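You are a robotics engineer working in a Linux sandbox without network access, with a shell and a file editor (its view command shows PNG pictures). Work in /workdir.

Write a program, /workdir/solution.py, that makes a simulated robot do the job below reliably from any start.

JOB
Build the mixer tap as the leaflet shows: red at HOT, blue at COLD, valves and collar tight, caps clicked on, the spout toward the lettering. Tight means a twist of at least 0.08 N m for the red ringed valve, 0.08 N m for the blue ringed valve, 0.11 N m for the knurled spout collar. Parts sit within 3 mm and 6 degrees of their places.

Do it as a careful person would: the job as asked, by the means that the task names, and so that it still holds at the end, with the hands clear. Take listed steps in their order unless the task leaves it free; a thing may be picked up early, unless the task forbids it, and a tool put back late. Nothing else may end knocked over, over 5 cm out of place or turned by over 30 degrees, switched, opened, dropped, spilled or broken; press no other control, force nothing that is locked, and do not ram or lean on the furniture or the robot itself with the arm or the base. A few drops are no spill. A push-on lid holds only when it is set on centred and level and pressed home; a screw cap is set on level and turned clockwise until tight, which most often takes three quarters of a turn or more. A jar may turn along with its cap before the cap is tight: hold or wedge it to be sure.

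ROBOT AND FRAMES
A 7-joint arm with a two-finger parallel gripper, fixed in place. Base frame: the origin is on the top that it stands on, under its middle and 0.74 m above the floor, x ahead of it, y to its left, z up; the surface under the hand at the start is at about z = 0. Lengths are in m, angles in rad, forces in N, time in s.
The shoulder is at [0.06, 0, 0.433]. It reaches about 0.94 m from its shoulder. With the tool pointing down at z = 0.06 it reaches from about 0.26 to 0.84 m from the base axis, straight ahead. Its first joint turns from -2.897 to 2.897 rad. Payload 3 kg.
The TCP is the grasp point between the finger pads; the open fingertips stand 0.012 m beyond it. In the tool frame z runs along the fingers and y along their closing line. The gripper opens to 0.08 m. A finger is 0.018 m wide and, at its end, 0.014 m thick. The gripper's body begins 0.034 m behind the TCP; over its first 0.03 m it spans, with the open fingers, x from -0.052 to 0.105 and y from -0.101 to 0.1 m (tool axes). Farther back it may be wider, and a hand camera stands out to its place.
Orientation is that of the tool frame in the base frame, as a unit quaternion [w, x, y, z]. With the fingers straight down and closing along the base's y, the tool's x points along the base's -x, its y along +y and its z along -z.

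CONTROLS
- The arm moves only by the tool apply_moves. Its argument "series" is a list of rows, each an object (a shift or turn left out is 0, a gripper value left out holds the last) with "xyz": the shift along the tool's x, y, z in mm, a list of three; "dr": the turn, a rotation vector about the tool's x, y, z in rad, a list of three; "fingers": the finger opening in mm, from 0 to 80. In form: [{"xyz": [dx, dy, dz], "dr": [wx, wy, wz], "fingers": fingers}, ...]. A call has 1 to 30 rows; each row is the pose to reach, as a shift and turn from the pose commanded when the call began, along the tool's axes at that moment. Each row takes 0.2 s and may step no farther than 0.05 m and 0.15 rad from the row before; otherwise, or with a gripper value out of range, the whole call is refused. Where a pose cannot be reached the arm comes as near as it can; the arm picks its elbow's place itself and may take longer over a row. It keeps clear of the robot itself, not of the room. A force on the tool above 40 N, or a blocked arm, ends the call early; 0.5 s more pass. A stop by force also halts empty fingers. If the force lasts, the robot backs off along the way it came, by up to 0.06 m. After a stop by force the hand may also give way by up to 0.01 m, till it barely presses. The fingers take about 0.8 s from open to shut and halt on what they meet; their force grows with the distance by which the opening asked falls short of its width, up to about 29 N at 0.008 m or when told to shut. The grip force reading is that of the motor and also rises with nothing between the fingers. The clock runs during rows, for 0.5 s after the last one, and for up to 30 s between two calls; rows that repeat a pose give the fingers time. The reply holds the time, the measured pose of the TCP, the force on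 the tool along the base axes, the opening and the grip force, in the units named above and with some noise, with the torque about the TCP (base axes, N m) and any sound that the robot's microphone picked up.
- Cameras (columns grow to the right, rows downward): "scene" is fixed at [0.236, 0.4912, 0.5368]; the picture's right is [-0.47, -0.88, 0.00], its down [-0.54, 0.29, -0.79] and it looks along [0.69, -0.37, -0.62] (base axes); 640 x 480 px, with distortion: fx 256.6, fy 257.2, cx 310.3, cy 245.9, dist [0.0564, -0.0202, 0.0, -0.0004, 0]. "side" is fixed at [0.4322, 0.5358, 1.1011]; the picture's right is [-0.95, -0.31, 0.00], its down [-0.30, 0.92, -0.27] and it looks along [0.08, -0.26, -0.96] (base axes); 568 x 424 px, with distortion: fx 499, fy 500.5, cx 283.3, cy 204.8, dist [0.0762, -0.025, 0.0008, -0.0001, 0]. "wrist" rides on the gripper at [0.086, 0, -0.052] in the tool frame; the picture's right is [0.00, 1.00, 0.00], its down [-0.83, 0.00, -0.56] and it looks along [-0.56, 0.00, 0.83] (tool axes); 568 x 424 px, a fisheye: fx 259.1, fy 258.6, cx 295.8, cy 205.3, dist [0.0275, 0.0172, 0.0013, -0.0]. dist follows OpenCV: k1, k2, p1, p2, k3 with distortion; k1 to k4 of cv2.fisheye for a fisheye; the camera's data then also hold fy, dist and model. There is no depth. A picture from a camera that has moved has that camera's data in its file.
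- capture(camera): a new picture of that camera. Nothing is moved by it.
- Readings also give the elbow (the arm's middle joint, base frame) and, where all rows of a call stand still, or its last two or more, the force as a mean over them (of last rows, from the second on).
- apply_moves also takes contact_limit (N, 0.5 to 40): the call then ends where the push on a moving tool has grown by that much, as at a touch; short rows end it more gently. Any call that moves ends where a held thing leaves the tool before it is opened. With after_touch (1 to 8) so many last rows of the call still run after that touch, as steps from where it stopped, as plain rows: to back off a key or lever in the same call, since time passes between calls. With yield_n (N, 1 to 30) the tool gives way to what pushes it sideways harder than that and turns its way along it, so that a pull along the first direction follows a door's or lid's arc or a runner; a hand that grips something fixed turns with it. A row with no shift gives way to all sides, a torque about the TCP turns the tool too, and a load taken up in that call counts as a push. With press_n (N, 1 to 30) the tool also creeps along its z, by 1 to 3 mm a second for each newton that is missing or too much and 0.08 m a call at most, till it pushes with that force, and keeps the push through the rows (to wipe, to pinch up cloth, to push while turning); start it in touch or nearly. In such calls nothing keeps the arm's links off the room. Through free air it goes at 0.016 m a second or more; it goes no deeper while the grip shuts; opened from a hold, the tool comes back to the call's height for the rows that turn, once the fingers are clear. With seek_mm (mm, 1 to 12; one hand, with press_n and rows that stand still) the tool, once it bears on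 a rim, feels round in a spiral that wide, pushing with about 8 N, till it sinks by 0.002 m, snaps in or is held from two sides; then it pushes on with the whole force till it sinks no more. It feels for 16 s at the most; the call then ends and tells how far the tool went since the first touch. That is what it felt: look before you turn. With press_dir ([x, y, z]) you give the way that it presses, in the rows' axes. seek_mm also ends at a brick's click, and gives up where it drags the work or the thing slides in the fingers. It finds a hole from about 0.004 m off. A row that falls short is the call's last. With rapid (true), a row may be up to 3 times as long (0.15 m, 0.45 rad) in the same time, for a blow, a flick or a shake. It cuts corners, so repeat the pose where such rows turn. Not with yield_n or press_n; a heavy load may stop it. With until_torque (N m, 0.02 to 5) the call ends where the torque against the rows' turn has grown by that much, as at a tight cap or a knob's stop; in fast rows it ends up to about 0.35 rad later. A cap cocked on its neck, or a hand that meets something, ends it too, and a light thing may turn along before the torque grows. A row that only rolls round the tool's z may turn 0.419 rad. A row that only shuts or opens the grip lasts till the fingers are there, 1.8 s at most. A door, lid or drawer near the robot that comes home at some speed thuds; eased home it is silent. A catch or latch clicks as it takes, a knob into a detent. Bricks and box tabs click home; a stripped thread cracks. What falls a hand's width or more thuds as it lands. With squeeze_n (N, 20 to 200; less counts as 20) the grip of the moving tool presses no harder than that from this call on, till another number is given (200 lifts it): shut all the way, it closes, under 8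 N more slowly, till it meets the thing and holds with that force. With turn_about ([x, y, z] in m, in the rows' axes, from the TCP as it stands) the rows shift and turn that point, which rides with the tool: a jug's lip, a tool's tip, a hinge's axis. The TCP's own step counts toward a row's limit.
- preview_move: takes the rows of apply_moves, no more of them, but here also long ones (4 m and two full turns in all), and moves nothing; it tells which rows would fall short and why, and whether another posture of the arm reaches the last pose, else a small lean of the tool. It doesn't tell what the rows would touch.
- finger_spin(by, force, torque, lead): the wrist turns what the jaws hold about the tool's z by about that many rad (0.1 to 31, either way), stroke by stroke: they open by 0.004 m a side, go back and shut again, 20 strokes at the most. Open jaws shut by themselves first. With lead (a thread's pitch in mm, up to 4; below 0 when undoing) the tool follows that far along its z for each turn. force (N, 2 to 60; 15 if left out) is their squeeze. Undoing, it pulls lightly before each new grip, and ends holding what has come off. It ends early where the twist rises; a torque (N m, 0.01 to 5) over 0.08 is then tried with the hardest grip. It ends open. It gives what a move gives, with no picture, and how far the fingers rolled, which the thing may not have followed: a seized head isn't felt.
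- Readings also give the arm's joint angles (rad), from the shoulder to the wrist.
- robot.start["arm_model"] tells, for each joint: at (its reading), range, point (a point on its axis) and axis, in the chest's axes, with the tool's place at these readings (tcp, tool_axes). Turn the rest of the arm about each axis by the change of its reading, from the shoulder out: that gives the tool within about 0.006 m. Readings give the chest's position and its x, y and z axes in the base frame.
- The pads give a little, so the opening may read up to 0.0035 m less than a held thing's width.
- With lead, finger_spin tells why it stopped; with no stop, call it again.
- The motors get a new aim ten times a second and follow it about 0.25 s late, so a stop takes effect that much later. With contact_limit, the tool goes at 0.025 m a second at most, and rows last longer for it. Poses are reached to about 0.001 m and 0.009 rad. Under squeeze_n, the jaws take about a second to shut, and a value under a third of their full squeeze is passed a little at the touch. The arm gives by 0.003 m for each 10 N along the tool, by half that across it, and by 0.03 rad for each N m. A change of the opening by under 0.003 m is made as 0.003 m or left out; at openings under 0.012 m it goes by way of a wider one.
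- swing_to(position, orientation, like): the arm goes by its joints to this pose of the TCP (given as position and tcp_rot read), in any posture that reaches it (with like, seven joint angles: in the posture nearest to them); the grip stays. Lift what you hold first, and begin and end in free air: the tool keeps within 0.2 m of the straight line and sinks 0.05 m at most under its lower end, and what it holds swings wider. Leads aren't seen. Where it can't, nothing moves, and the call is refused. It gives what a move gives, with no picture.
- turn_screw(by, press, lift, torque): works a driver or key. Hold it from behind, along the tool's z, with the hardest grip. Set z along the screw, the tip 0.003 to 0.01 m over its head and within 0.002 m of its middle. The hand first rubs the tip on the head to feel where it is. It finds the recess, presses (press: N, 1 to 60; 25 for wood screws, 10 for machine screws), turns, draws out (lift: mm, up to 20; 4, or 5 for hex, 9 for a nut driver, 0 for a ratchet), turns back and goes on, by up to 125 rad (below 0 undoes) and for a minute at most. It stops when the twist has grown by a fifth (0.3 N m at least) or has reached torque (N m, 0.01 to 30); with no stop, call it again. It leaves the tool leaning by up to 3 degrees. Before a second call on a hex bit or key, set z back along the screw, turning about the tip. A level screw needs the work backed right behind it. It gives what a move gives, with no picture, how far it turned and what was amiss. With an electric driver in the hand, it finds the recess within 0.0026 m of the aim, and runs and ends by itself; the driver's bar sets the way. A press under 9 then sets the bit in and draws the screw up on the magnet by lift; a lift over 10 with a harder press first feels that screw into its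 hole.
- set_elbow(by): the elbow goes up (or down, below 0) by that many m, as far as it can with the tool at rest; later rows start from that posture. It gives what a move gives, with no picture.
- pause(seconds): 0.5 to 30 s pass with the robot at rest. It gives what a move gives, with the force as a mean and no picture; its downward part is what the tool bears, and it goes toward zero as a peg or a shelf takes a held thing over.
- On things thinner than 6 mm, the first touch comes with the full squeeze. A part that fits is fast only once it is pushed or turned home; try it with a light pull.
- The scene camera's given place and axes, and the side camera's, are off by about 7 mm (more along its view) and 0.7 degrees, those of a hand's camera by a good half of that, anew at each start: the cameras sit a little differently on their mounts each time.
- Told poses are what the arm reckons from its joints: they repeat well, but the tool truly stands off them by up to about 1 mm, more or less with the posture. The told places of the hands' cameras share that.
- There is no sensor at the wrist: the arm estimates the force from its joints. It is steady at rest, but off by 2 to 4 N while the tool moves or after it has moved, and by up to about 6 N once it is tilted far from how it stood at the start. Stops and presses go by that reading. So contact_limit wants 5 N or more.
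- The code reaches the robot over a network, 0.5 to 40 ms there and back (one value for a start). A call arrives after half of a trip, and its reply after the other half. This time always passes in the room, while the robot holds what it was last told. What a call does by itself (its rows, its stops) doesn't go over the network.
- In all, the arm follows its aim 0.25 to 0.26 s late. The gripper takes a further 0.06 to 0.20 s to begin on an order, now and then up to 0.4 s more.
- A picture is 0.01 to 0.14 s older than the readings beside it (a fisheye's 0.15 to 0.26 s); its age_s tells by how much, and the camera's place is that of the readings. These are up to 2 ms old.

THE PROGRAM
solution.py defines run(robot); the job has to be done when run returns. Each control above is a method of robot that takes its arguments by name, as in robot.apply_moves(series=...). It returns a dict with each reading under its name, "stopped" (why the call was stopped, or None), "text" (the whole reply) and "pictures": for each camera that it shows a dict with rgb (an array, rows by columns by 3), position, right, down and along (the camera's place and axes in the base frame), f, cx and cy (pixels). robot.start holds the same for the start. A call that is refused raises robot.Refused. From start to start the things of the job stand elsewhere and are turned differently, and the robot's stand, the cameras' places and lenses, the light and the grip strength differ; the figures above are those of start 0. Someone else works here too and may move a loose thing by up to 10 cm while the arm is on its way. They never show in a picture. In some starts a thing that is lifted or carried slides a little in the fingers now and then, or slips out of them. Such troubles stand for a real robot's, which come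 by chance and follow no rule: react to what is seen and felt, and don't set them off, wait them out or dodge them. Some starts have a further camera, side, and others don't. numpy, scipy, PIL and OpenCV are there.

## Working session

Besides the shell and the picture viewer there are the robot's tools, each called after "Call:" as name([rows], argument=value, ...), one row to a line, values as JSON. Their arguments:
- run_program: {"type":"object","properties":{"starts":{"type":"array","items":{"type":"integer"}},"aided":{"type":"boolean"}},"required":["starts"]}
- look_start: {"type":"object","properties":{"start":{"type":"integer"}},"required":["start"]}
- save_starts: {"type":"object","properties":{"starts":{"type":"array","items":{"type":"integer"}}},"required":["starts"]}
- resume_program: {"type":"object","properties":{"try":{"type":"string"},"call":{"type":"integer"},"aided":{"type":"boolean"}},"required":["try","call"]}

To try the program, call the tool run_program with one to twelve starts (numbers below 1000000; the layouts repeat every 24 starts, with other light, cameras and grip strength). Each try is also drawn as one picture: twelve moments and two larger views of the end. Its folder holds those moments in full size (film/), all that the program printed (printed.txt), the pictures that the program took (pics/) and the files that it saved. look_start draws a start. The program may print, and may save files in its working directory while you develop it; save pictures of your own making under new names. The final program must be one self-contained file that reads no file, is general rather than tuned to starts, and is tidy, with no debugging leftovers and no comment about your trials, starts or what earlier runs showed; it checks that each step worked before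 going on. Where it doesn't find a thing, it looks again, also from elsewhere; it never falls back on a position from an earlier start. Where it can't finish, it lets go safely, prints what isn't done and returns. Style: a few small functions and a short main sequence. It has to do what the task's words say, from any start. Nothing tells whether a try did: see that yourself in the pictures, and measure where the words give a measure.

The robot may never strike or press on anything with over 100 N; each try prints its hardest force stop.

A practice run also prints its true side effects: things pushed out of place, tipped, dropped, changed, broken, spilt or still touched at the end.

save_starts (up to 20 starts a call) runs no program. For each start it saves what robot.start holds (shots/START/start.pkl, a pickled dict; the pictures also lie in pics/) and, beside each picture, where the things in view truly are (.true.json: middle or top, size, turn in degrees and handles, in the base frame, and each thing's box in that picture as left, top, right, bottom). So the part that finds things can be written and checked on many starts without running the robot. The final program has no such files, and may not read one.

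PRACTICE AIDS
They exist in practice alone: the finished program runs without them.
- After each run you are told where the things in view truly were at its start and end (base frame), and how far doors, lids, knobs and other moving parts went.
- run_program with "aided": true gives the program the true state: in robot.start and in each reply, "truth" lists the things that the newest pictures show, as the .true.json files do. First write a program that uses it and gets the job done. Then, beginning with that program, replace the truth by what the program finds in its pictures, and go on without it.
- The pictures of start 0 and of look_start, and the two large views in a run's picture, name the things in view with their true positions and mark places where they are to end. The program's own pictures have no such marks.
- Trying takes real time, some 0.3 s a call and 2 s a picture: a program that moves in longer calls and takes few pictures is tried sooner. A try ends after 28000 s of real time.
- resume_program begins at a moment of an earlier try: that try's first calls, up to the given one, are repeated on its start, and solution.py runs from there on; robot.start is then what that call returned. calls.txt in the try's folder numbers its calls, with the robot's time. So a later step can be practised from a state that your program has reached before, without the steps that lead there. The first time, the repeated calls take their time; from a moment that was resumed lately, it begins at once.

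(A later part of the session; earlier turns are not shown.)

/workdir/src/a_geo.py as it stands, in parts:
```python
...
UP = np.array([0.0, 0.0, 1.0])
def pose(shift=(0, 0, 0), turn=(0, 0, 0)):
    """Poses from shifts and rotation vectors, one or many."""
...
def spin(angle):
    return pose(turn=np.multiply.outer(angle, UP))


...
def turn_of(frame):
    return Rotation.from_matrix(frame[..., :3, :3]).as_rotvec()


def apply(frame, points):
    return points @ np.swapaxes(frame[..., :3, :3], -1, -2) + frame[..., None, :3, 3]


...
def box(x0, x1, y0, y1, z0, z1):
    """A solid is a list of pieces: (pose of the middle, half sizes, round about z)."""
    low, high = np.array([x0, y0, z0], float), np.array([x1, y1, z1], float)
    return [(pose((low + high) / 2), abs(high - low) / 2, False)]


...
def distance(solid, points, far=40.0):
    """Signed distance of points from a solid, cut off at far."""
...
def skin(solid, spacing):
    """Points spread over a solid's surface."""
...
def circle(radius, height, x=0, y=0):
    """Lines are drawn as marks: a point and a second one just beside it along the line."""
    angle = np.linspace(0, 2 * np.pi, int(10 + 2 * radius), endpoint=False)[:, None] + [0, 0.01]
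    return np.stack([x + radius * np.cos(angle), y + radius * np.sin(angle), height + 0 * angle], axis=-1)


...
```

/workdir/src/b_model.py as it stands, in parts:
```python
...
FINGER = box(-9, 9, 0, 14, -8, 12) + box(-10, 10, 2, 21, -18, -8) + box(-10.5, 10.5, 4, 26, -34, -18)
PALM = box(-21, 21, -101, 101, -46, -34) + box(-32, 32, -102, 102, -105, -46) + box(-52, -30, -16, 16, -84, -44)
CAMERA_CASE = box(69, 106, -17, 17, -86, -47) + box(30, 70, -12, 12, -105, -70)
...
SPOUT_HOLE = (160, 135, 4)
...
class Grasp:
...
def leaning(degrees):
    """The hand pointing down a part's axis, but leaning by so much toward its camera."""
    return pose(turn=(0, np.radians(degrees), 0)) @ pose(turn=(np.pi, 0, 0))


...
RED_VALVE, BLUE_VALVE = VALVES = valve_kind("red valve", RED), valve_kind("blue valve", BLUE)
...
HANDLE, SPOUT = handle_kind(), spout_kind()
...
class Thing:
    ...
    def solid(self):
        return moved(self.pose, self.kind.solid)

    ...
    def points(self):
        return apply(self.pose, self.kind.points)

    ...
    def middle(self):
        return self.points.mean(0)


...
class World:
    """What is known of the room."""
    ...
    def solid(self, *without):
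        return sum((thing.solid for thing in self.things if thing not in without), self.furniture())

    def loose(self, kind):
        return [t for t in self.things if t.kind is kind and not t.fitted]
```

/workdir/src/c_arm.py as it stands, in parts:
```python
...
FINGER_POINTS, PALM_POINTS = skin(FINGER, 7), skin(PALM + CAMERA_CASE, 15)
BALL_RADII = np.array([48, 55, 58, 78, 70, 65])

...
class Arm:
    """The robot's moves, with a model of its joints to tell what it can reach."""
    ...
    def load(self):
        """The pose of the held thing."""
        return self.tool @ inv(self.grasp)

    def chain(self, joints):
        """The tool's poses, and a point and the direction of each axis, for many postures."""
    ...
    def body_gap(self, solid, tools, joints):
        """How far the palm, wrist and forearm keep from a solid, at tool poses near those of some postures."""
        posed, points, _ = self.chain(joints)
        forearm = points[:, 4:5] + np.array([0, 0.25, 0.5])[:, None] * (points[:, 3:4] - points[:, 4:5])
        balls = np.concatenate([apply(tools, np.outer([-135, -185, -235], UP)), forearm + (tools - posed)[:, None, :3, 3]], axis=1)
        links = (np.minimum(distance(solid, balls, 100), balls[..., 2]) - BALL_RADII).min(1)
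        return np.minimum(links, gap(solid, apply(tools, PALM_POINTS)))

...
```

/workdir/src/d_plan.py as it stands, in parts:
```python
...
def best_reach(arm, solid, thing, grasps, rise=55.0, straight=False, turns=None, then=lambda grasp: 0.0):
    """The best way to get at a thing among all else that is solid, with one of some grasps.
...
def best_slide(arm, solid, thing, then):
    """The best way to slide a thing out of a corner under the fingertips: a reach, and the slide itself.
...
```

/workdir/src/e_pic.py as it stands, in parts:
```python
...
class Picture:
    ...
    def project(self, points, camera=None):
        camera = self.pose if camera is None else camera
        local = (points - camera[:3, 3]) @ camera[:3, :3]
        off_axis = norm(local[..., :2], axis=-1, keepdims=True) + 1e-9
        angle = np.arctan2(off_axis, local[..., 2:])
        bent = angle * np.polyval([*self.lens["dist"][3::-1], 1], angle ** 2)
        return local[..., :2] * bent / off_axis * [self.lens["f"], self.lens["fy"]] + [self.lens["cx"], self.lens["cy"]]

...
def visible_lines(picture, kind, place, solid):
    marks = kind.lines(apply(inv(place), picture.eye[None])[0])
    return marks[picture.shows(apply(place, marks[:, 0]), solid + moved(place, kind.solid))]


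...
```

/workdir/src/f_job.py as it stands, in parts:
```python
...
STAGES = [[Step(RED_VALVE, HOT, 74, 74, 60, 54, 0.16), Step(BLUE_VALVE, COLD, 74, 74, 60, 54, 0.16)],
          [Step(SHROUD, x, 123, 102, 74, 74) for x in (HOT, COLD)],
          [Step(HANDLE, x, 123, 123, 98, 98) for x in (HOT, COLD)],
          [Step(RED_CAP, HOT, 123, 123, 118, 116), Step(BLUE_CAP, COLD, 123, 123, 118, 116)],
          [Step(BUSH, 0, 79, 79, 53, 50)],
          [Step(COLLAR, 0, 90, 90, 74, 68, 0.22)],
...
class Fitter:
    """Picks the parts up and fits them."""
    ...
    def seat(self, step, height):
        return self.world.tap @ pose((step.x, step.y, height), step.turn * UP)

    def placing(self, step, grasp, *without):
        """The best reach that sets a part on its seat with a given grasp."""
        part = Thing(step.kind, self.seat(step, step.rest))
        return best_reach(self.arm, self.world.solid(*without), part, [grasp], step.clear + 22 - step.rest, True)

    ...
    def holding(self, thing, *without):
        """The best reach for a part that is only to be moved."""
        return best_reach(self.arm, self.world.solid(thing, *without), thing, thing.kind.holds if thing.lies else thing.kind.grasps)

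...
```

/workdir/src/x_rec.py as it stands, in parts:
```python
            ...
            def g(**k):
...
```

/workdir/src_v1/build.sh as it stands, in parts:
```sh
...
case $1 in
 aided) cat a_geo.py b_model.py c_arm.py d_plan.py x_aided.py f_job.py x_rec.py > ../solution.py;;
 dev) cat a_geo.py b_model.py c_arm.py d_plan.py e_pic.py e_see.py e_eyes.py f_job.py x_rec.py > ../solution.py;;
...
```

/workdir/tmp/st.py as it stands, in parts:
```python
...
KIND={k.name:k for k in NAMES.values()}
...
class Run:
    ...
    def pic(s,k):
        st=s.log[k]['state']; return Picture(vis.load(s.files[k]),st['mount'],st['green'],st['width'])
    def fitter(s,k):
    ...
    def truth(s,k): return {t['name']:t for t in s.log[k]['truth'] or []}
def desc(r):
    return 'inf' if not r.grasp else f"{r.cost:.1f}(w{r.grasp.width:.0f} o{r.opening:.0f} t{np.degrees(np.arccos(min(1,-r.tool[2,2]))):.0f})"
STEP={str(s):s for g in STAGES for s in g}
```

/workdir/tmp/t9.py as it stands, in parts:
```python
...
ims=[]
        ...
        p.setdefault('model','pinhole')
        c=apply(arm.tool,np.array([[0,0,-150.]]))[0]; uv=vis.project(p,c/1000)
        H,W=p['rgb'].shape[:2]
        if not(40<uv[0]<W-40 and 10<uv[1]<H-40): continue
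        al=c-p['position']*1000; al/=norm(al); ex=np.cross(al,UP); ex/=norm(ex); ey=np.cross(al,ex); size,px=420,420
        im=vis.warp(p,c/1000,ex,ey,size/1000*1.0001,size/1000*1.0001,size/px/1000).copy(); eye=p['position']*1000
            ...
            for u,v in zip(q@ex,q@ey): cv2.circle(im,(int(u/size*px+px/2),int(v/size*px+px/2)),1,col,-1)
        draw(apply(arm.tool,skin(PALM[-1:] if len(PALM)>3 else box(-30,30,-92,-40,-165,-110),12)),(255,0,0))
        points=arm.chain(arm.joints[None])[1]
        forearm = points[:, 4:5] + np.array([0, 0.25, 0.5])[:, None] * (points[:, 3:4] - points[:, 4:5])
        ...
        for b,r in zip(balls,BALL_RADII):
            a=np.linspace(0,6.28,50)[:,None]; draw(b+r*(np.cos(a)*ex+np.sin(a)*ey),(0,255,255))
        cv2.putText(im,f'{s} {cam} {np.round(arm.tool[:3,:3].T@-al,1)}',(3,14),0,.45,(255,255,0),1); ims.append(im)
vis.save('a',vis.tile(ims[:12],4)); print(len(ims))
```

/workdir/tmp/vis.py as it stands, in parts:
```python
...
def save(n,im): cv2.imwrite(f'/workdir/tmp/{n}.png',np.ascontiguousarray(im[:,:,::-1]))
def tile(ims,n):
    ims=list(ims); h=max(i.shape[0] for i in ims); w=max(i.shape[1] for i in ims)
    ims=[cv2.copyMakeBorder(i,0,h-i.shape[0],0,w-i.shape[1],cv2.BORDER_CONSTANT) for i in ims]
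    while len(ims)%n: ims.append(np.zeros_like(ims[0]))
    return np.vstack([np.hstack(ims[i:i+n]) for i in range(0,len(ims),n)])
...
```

View /workdir/tmp/a.png

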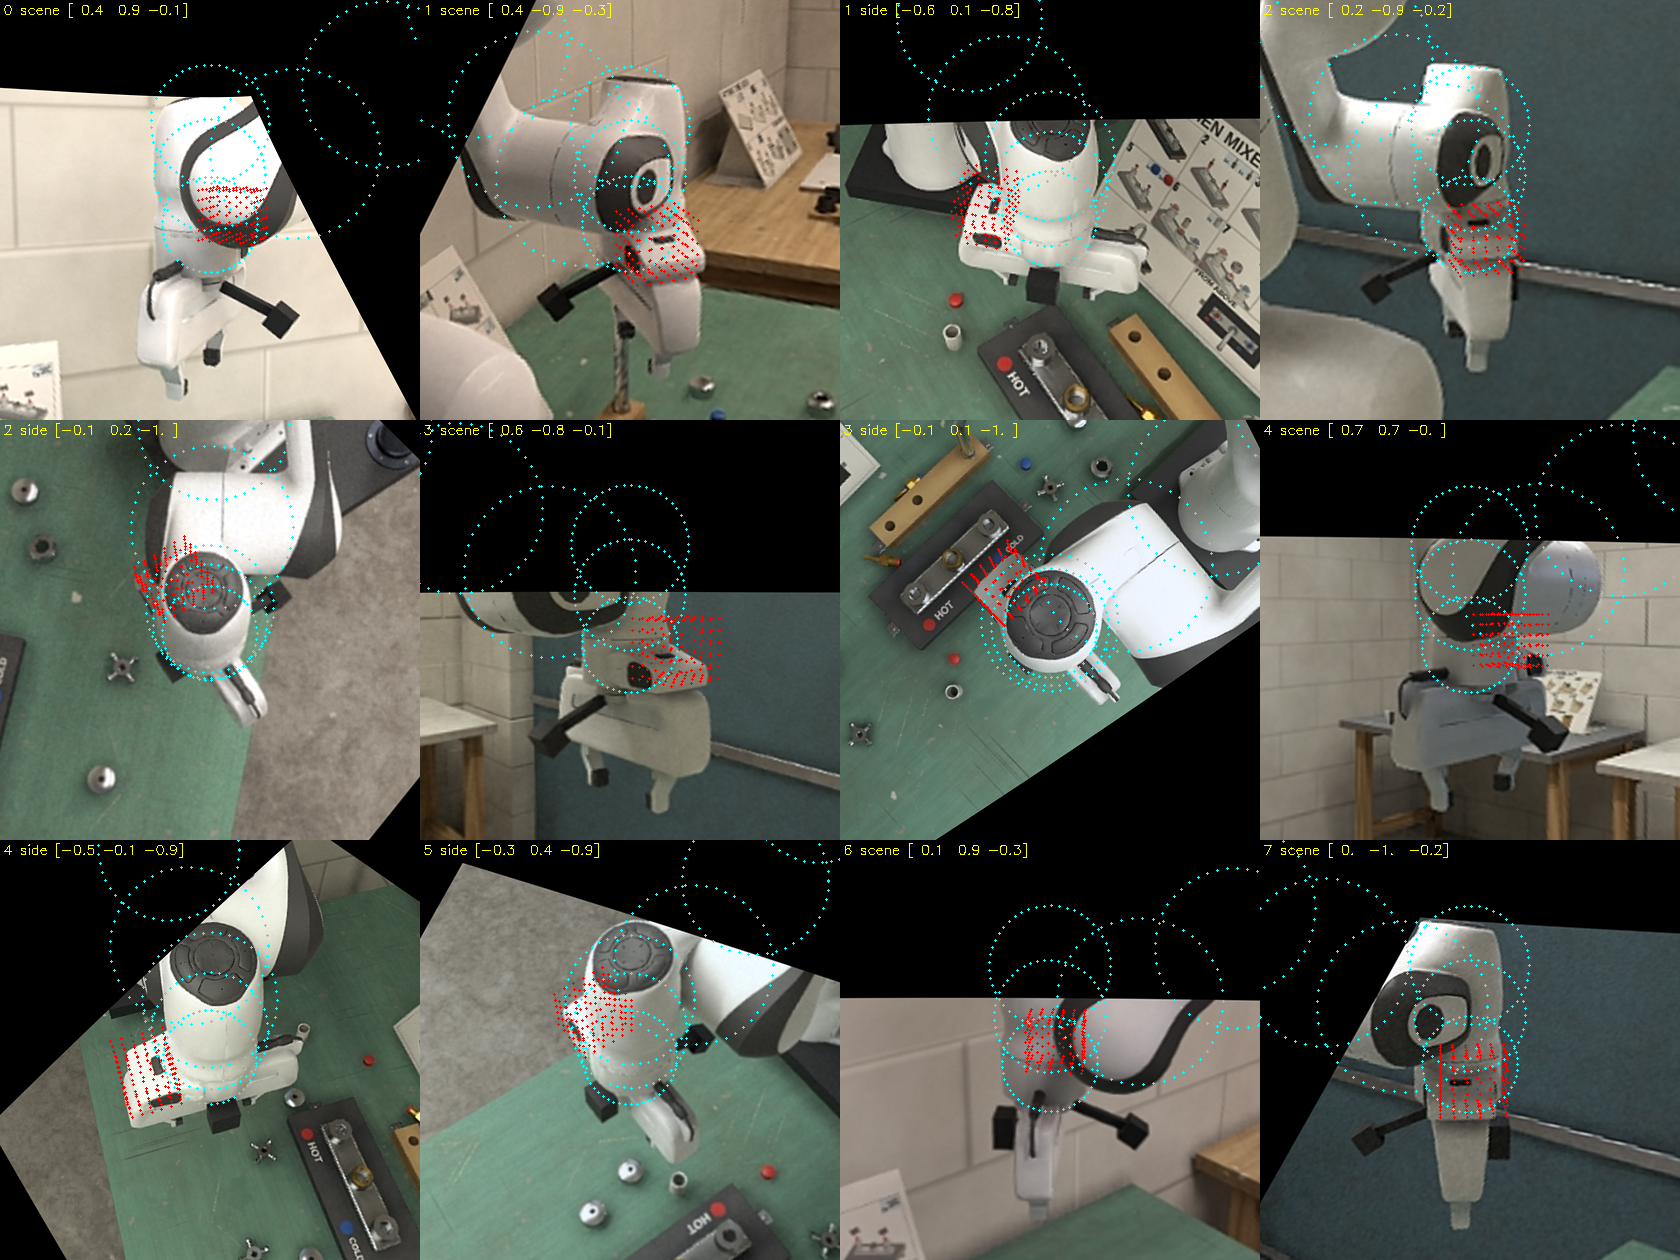

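```bash
cd /workdir/src && cat > ../tmp/ed.py <<'EOF'
def sub(f,a,b,n=1):
    f='/workdir/src/'+f; s=open(f).read(); assert s.count(a)>=1,(f,a); open(f,'w').write(s.replace(a,b) if n==0 else s.replace(a,b,n))
def between(f,a,b,new):
    f='/workdir/src/'+f; s=open(f).read(); i=s.index(a); j=s.index(b,i) if b else len(s); open(f,'w').write(s[:i]+new+s[j:])
EOF
cd ../tmp && python3 - <<'EOF'
from ed import *
sub('b_model.py','''PALM = box(-21, 21, -101, 101, -46, -34) + box(-32, 32, -102, 102, -105, -46) + box(-52, -30, -16, 16, -84, -44)''',
'''PALM = (box(-21, 21, -101, 101, -46, -34) + box(-32, 32, -102, 102, -105, -46) + box(-52, -30, -16, 16, -84, -44)
        + box(-36, 36, -94, -45, -150, -105) + box(-8, 8, 45, 100, -122, -105))''')
sub('c_arm.py','BALL_RADII = np.array([48, 55, 58, 78, 70, 65])','''# The wrist and the forearm as balls: on the tool's axis (z, radius), and from the wrist joint on
# (share of the way to the elbow, offset along that joint's axis, radius).
WRIST_BALLS = np.array([(-135, 50), (-185, 58), (-240, 60)])
FOREARM_BALLS = np.array([(0, 0, 66), (0, 85, 58), (0.25, 75, 52), (0.5, 30, 62), (0.75, 0, 65)])''')
between('c_arm.py','        posed, points, _ = self.chain(joints)\n        forearm','        return np.minimum(links','''        posed, points, axes = self.chain(joints)
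        forearm = points[:, 4:5] + FOREARM_BALLS[:, :2] @ np.stack([points[:, 3] - points[:, 4], axes[:, 5]], axis=1)
        balls = np.concatenate([apply(tools, np.outer(WRIST_BALLS[:, 0], UP)), forearm + (tools - posed)[:, None, :3, 3]], axis=1)
        links = (np.minimum(distance(solid, balls, 100), balls[..., 2]) - [*WRIST_BALLS[:, 1], *FOREARM_BALLS[:, 2]]).min(1)
''')
s=open('t9.py').read()
s=s.replace("skin(PALM[-1:] if len(PALM)>3 else box(-30,30,-92,-40,-165,-110),12)","skin(PALM[-2:]+CAMERA_CASE,12)")
i=s.index("        points=arm.chain"); j=s.index("            a=np.linspace")
s=s[:i]+"""        _,points,axes=arm.chain(arm.joints[None])
        forearm = points[:, 4:5] + FOREARM_BALLS[:, :2] @ np.stack([points[:, 3] - points[:, 4], axes[:, 5]], axis=1)
        balls=np.concatenate([apply(arm.tool[None], np.outer(WRIST_BALLS[:,0], UP)), forearm],1)[0]
        for b,r in zip(balls,[*WRIST_BALLS[:, 1], *FOREARM_BALLS[:, 2]]):
            r=r*norm(c-eye)/((b-eye)@al); b=eye+(b-eye)*norm(c-eye)/((b-eye)@al)
"""+s[j:]
s=s.replace("size,px=420,420","size,px=560,400").replace("[[0,0,-150.]]","[[0,0,-200.]]").replace("ims[:12]","[ims[i] for i in (1,3,4,6,8,9,13,14)]")
open('t9.py','w').write(s)
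EOF
python3 t9.py $(seq 0 23)
```

```text
29
```

View /workdir/tmp/a.png

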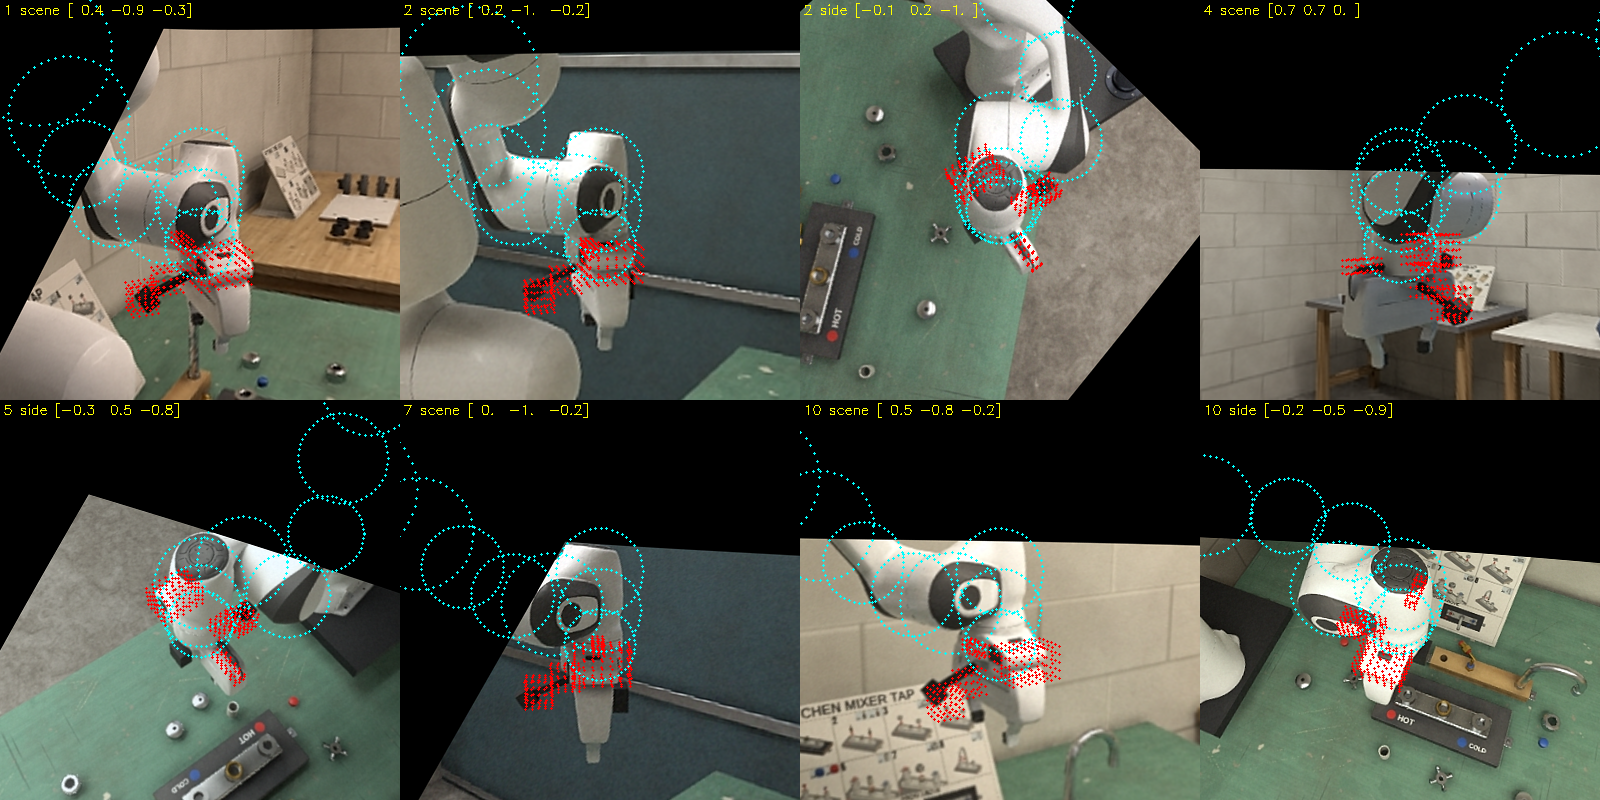

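```bash
cd /workdir/tmp; cat > t7.py <<'EOF'
from st import *
ims=[]
for r,ks in (('023_start48',(91,92,94)),('023_start51',(116,117,118))):
  R=Run(r)
  for k in ks:
    st=R.log[k]['state']; kind=KIND[st['held']]; p=R.pic(k); load=st['tool']@inv(R.log[ks[0]]['state']['grasp'])
    im=cv2.resize(p.lens['rgb'],None,fx=2,fy=2,interpolation=cv2.INTER_CUBIC)
    for u,v in p.project(apply(load,visible_lines(p,kind,load,[]))[:,0]): cv2.circle(im,(int((u*2+.5)*8),int((v*2+.5)*8)),5,(0,255,255),-1,cv2.LINE_AA,3)
    ims.append(im[:,440:740]); print(k,R.truth(k)['swan neck spout'])
vis.save('a',vis.tile(ims,6))
EOF
python3 t7.py
```

```text
91 {'name': 'swan neck spout', 'centre': [0.522, -0.05, 0.167], 'size': [0.027, 0.136, 0.202], 'yaw': -46.0, 'tilt': 1, 'foot_top_z': [0.065, 0.27]}
92 {'name': 'swan neck spout', 'centre': [0.539, 0.236, 0.221], 'size': [0.027, 0.136, 0.202], 'yaw': -135.0, 'tilt': 1, 'foot_top_z': [0.119, 0.323]}
94 {'name': 'swan neck spout', 'centre': [0.551, 0.227, 0.22], 'size': [0.027, 0.136, 0.202], 'yaw': -137.0, 'tilt': 7, 'foot_top_z': [0.112, 0.329]}
116 {'name': 'swan neck spout', 'centre': [0.234, -0.42, 0.165], 'size': [0.027, 0.136, 0.202], 'yaw': -79.0, 'tilt': 3, 'foot_top_z': [0.061, 0.269]}
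117 {'name': 'swan neck spout', 'centre': [0.45, -0.213, 0.22], 'size': [0.027, 0.136, 0.202], 'yaw': -180.0, 'tilt': 1, 'foot_top_z': [0.118, 0.323]}
118 {'name': 'swan neck spout', 'centre': [0.45, -0.215, 0.166], 'size': [0.027, 0.136, 0.202], 'yaw': -180.0, 'tilt': 1, 'foot_top_z': [0.064, 0.268]}
```

View /workdir/tmp/a.png

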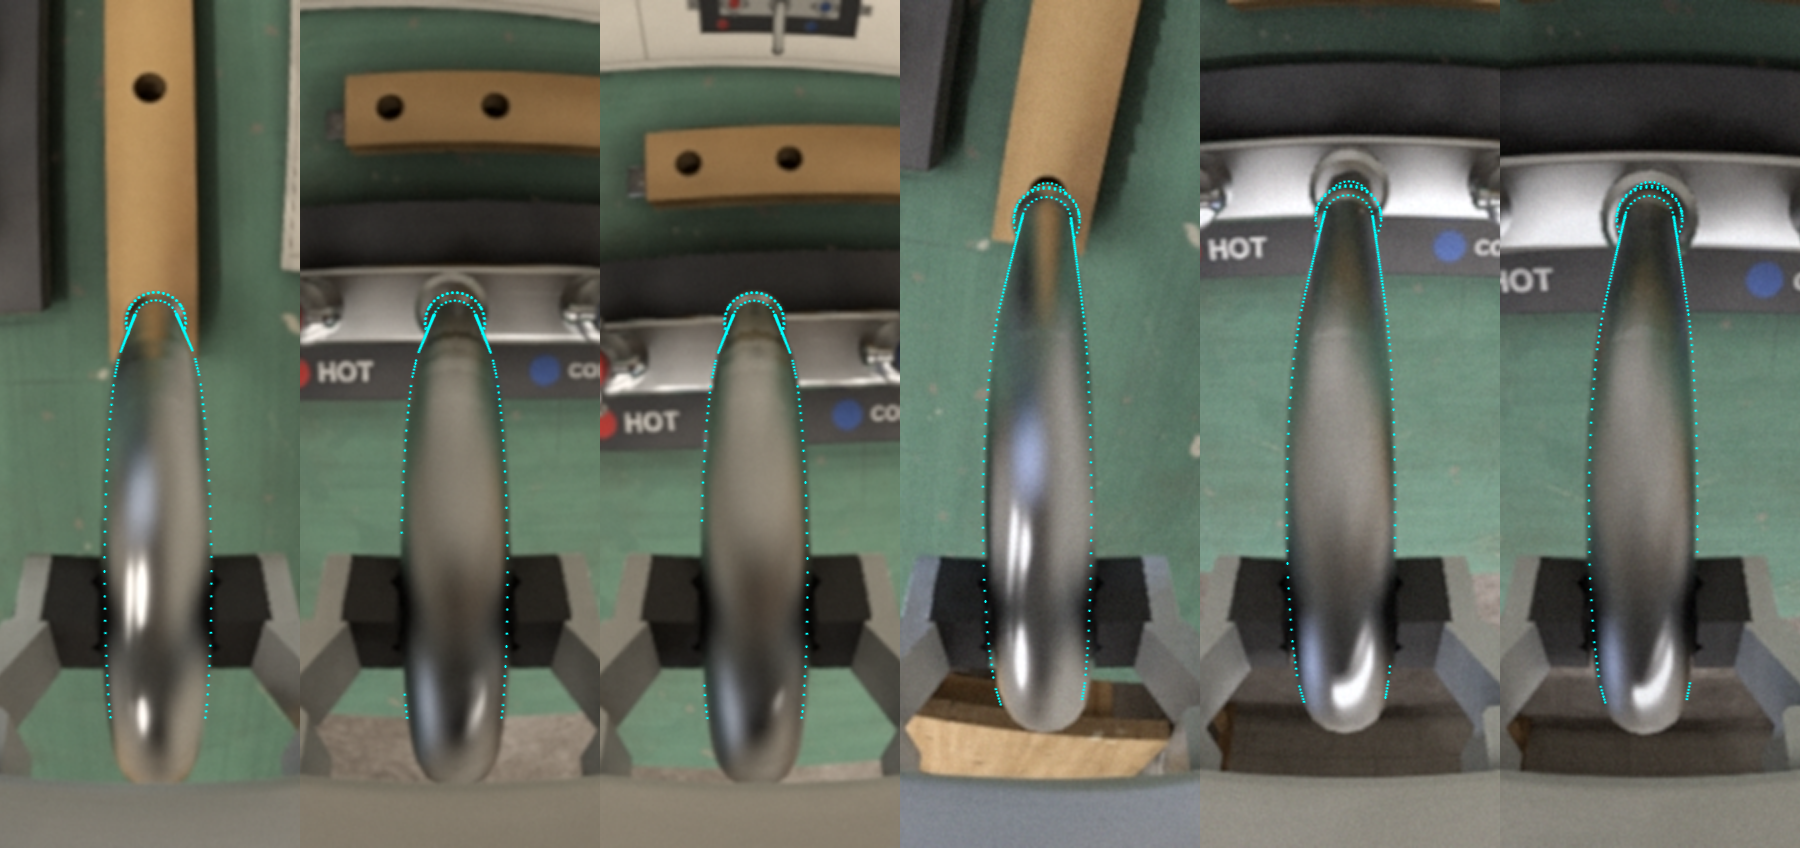

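```bash
cd /workdir/tmp; cat > t5.py <<'EOF'
from st import *
LAY=pickle.load(open('/workdir/tmp/layouts.pkl','rb'))
for s in range(24):
    F=Fitter.__new__(Fitter); F.arm=Arm(types.SimpleNamespace(start=pickle.load(open(f'/workdir/shots/{s}/start.pkl','rb')))); F.world=w=World(); w.tap,w.leaflet,_=LAY[s]
    if w.leaflet is None: w.leaflet=w.tap@pose((-71,244,0))
    w.things=[Thing(st.kind,F.seat(st,st.home),True) for g in STAGES[:-1] for st in g]; sp=Thing(SPOUT,w.tap@pose(SPOUT_HOLE)); w.things.append(sp)
    st=STEP['spout']; G=sorted(SPOUT.grasps,key=lambda g:g.tool[0,2])
    f=lambda r:'   -' if not r.grasp else f'{r.cost:4.1f}'
    if s==0: print('lean',[round(np.degrees(np.arcsin(g.tool[0,2]))) for g in G])
    print(s,np.round(w.tap[:2,3]),round(np.degrees(turn_of(w.tap)[2])),'pick',*[f(best_reach(F.arm,w.solid(sp),sp,[Grasp(g.tool,g.width)],straight=True)) for g in G],'| place',*[f(F.placing(st,Grasp(g.tool,g.width),sp)) for g in G])
EOF
python3 t5.py
```

```text
lean [-48, -40, -32, -25, -18, -10, 0, 10, 18, 25, 32]
0 [580. 200.] -135 pick  4.7  2.2  1.0  0.6  0.4  1.4    -    -    -    -    - | place  4.1  1.7  0.5  0.3  0.2  0.2  0.2  0.3  0.3  0.3  0.4
1 [410. 300.] 45 pick    -    -  0.4  0.2  0.2  0.1  0.1  0.1  0.1  0.1  0.1 | place  3.9  1.5  0.3  0.2  0.1  0.1  0.1  0.2  1.3    -    -
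2 [620. 160.] -135 pick  4.5  2.1  0.8  0.5  0.3  1.2    -    -    -    -    - | place  4.3  1.8  0.6  0.4  0.4  0.4  0.4  0.4  0.4  0.4  0.5
3 [ 450. -270.] -180 pick  4.4  1.9  0.8  0.5  0.4  0.3  2.3    -    -    -    - | place  4.4  1.9  0.7  0.4  0.3  0.2  0.2  0.3  0.3  0.3  0.4
4 [600. 220.] 0 pick    -    -    -    -    -    -    -  0.2  0.2  0.2  0.2 | place  4.1  1.6  0.5  0.3  0.3  0.2  0.9    -    -    -    -
5 [500. 220.] 0 pick    -    -    -    -  0.3  0.2  0.1  0.1  0.1  0.2  0.2 | place  4.2  1.8  0.6  0.3  0.3  0.2  1.6    -    -    -    -
6 [510. 130.] -135 pick  4.5  2.1  0.9  0.6  0.4  0.3    -    -    -    -    - | place  4.2  1.8  0.6  0.4  0.3  0.2  0.2  0.3  0.3  0.3  0.4
7 [580. 130.] -135 pick  4.5  2.0  0.8  0.5  0.3  0.3    -    -    -    -    - | place  4.3  1.8  0.7  0.4  0.4  0.3  0.3  0.4  0.4  0.4  0.5
8 [400. 320.] 0 pick    -    -  1.5  0.2  0.2  0.1  0.1  0.1  0.1  0.2  0.2 | place  4.5  2.0  0.8  0.4  0.2  1.4    -    -    -    -    -
9 [580. 130.] -135 pick  4.5  2.0  0.8  0.5  0.3  0.4    -    -    -    -    - | place  4.3  1.8  0.6  0.4  0.3  0.3  0.3  0.3  0.3  0.4  0.4
10 [600. 120.] 0 pick    -    -    -    -    -    -  0.2  0.2  0.1  0.1  0.2 | place  4.0  1.6  0.4  0.2  0.2  0.2  0.2  1.4    -    -    -
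11 [320. 300.] -90 pick  4.3  1.9  0.7  0.5  0.4  0.3  0.4    -    -    -    - | place  5.2  3.4  2.5  1.4  1.4  1.2  0.8  0.5  0.5  0.6  0.6
12 [350. 170.] 0 pick  3.7  1.4  0.3  0.1  0.1  0.1  0.1  0.1  0.2  0.2  0.3 | place  5.9  3.7    -    -    -    -  4.1    -    -    -    -
13 [510.  60.] -135 pick  4.3  1.9  0.7  0.5  0.3  0.2  1.4    -    -    -    - | place  4.4  1.9  0.7  0.4  0.3  0.3  0.3  0.3  0.3  0.4  0.4
14 [340. 440.] 45 pick    -    -    -    -    -  0.2  0.2  0.2  0.1  0.1  0.2 | place  4.0  1.6  0.4  0.2  0.1  0.1  0.1  1.4    -    -    -
15 [540. 230.] -135 pick  4.9  2.4  1.1  0.8  0.5  1.2    -    -    -  2.5  2.0 | place  4.1  1.7  0.5  0.4  0.3  0.3  0.3  0.3  0.4  0.4  0.4
16 [450. 270.] 0 pick    -    -    -  0.4  0.2  0.1  0.1  0.1  0.1  0.2  0.2 | place  4.4  1.9  0.7  0.4  0.2  0.2    -    -    -    -    -
17 [500. 320.] 0 pick    -    -    -    -    -    -  0.2  0.2  0.2  0.2  0.2 | place  4.4  1.9  0.6  0.3  0.2  0.7    -    -    -    -    -
18 [320. 500.] -90 pick  4.6  2.1  0.8  0.5  0.3  1.1    -    -    -    -    - | place  4.2  1.7  0.6  0.4  0.3  0.3  0.3  0.3  0.3  0.4  0.4
19 [320. 400.] -90 pick  4.4  2.0  0.8  0.5  0.3  0.1    -    -    -    -    - | place  4.4  1.9  0.7  0.5  0.4  0.4  0.4  0.4  0.4  0.5  0.5
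20 [400. 320.] 0 pick    -    -  1.5  0.2  0.2  0.2  0.2  0.2  0.2  0.2  0.3 | place  4.6  2.1  0.8  0.5  0.4  1.6    -    -    -    -    -
21 [580. 200.] -135 pick  4.7  2.2  1.0  0.6  0.4  1.4    -    -    -    -    - | place  4.2  1.8  0.6  0.5  0.4  0.4  0.4  0.4  0.4  0.5  0.5
22 [540.  90.] -135 pick  4.4  1.9  0.8  0.5  0.4  0.3    -    -    -    -    - | place  4.4  1.9  0.6  0.4  0.2  0.2  0.2  0.2  0.2  0.3  0.3
23 [550. 270.] 0 pick    -    -    -    -    -    -  1.0  0.2  0.2  0.2  0.2 | place  4.2  1.7  0.5  0.3  0.3  0.3  2.2    -    -    -    -
```

```bash
cd /workdir/tmp; cat > t5.py <<'EOF'
from st import *
R=Run('023_start49')
for k in (17,20,23):
    F=R.fitter(k); v=F.world.loose(BLUE_VALVE)[0]; T=inv(F.world.tap)
    print(k,np.round((T@F.arm.tool)[:3],2).tolist(), np.round(apply(T@v.pose,np.array([[0,0,0],[0,0,27],[0,0,69.]]))).tolist(), R.truth(k)['blue ringed valve'])
F=R.fitter(16); w=F.world; w.things=[t for t in w.things if t.score>.4 or t.kind is SPOUT]; v=w.loose(RED_VALVE)[0]
print(np.round(apply(T@v.pose,np.array([[0,0,0],[0,0,27],[0,0,69.]]))).tolist())
r,m=best_slide(F.arm,w.solid(v),v,lambda s:F.holding(s,v).cost); print(r.cost,m is not None and np.round(T[:3,:3]@(apply(m,v.middle[None])[0]-v.middle)))
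G=[Grasp(pose((16.8, side, 19.1)) @ leaning(90) @ spin(turn + skew), 38.2) for side in (0,-3.5,3.5) for turn in (np.pi/2,-np.pi/2) for skew in (0,-.15,.15)]
for k in VALVES:
    v=w.loose(k)[0]; print(desc(best_reach(F.arm,w.solid(v),v,G)))
EOF
python3 t5.py
```

```text
17 [[-0.0, 1.0, -0.0, 121.04], [1.0, 0.0, -0.0, 91.52], [-0.0, -0.0, -1.0, 73.7]] [[145.0, 104.0, 10.0], [121.0, 91.0, 10.0], [84.0, 72.0, 10.0]] {'name': 'blue ringed valve', 'centre': [0.429, 0.44, 0.011], 'size': [0.024, 0.021, 0.069], 'yaw': -20.0, 'tilt': 90, 'foot_top_z': [0.0, 0.021]}
20 [[0.0, 0.97, 0.26, 130.45], [1.0, -0.0, -0.0, 91.19], [-0.0, 0.26, -0.97, 77.1]] [[145.0, 101.0, 10.0], [119.0, 91.0, 10.0], [80.0, 77.0, 10.0]] {'name': 'blue ringed valve', 'centre': [0.428, 0.438, 0.011], 'size': [0.024, 0.021, 0.069], 'yaw': -22.0, 'tilt': 90, 'foot_top_z': [0.0, 0.021]}
23 [[-0.01, 1.0, -0.01, 121.82], [1.0, 0.01, 0.0, 91.45], [0.0, -0.01, -1.0, 73.4]] [[148.0, 99.0, 10.0], [122.0, 91.0, 10.0], [82.0, 78.0, 10.0]] {'name': 'blue ringed valve', 'centre': [0.429, 0.44, 0.011], 'size': [0.024, 0.021, 0.069], 'yaw': -28.0, 'tilt': 90, 'foot_top_z': [0.0, 0.021]}
[[87.0, 93.0, 10.0], [61.0, 87.0, 10.0], [20.0, 77.0, 10.0]]
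4.143017482116995 [-12.  -0.   0.]
6.0(w38 o43 t15)
inf
```

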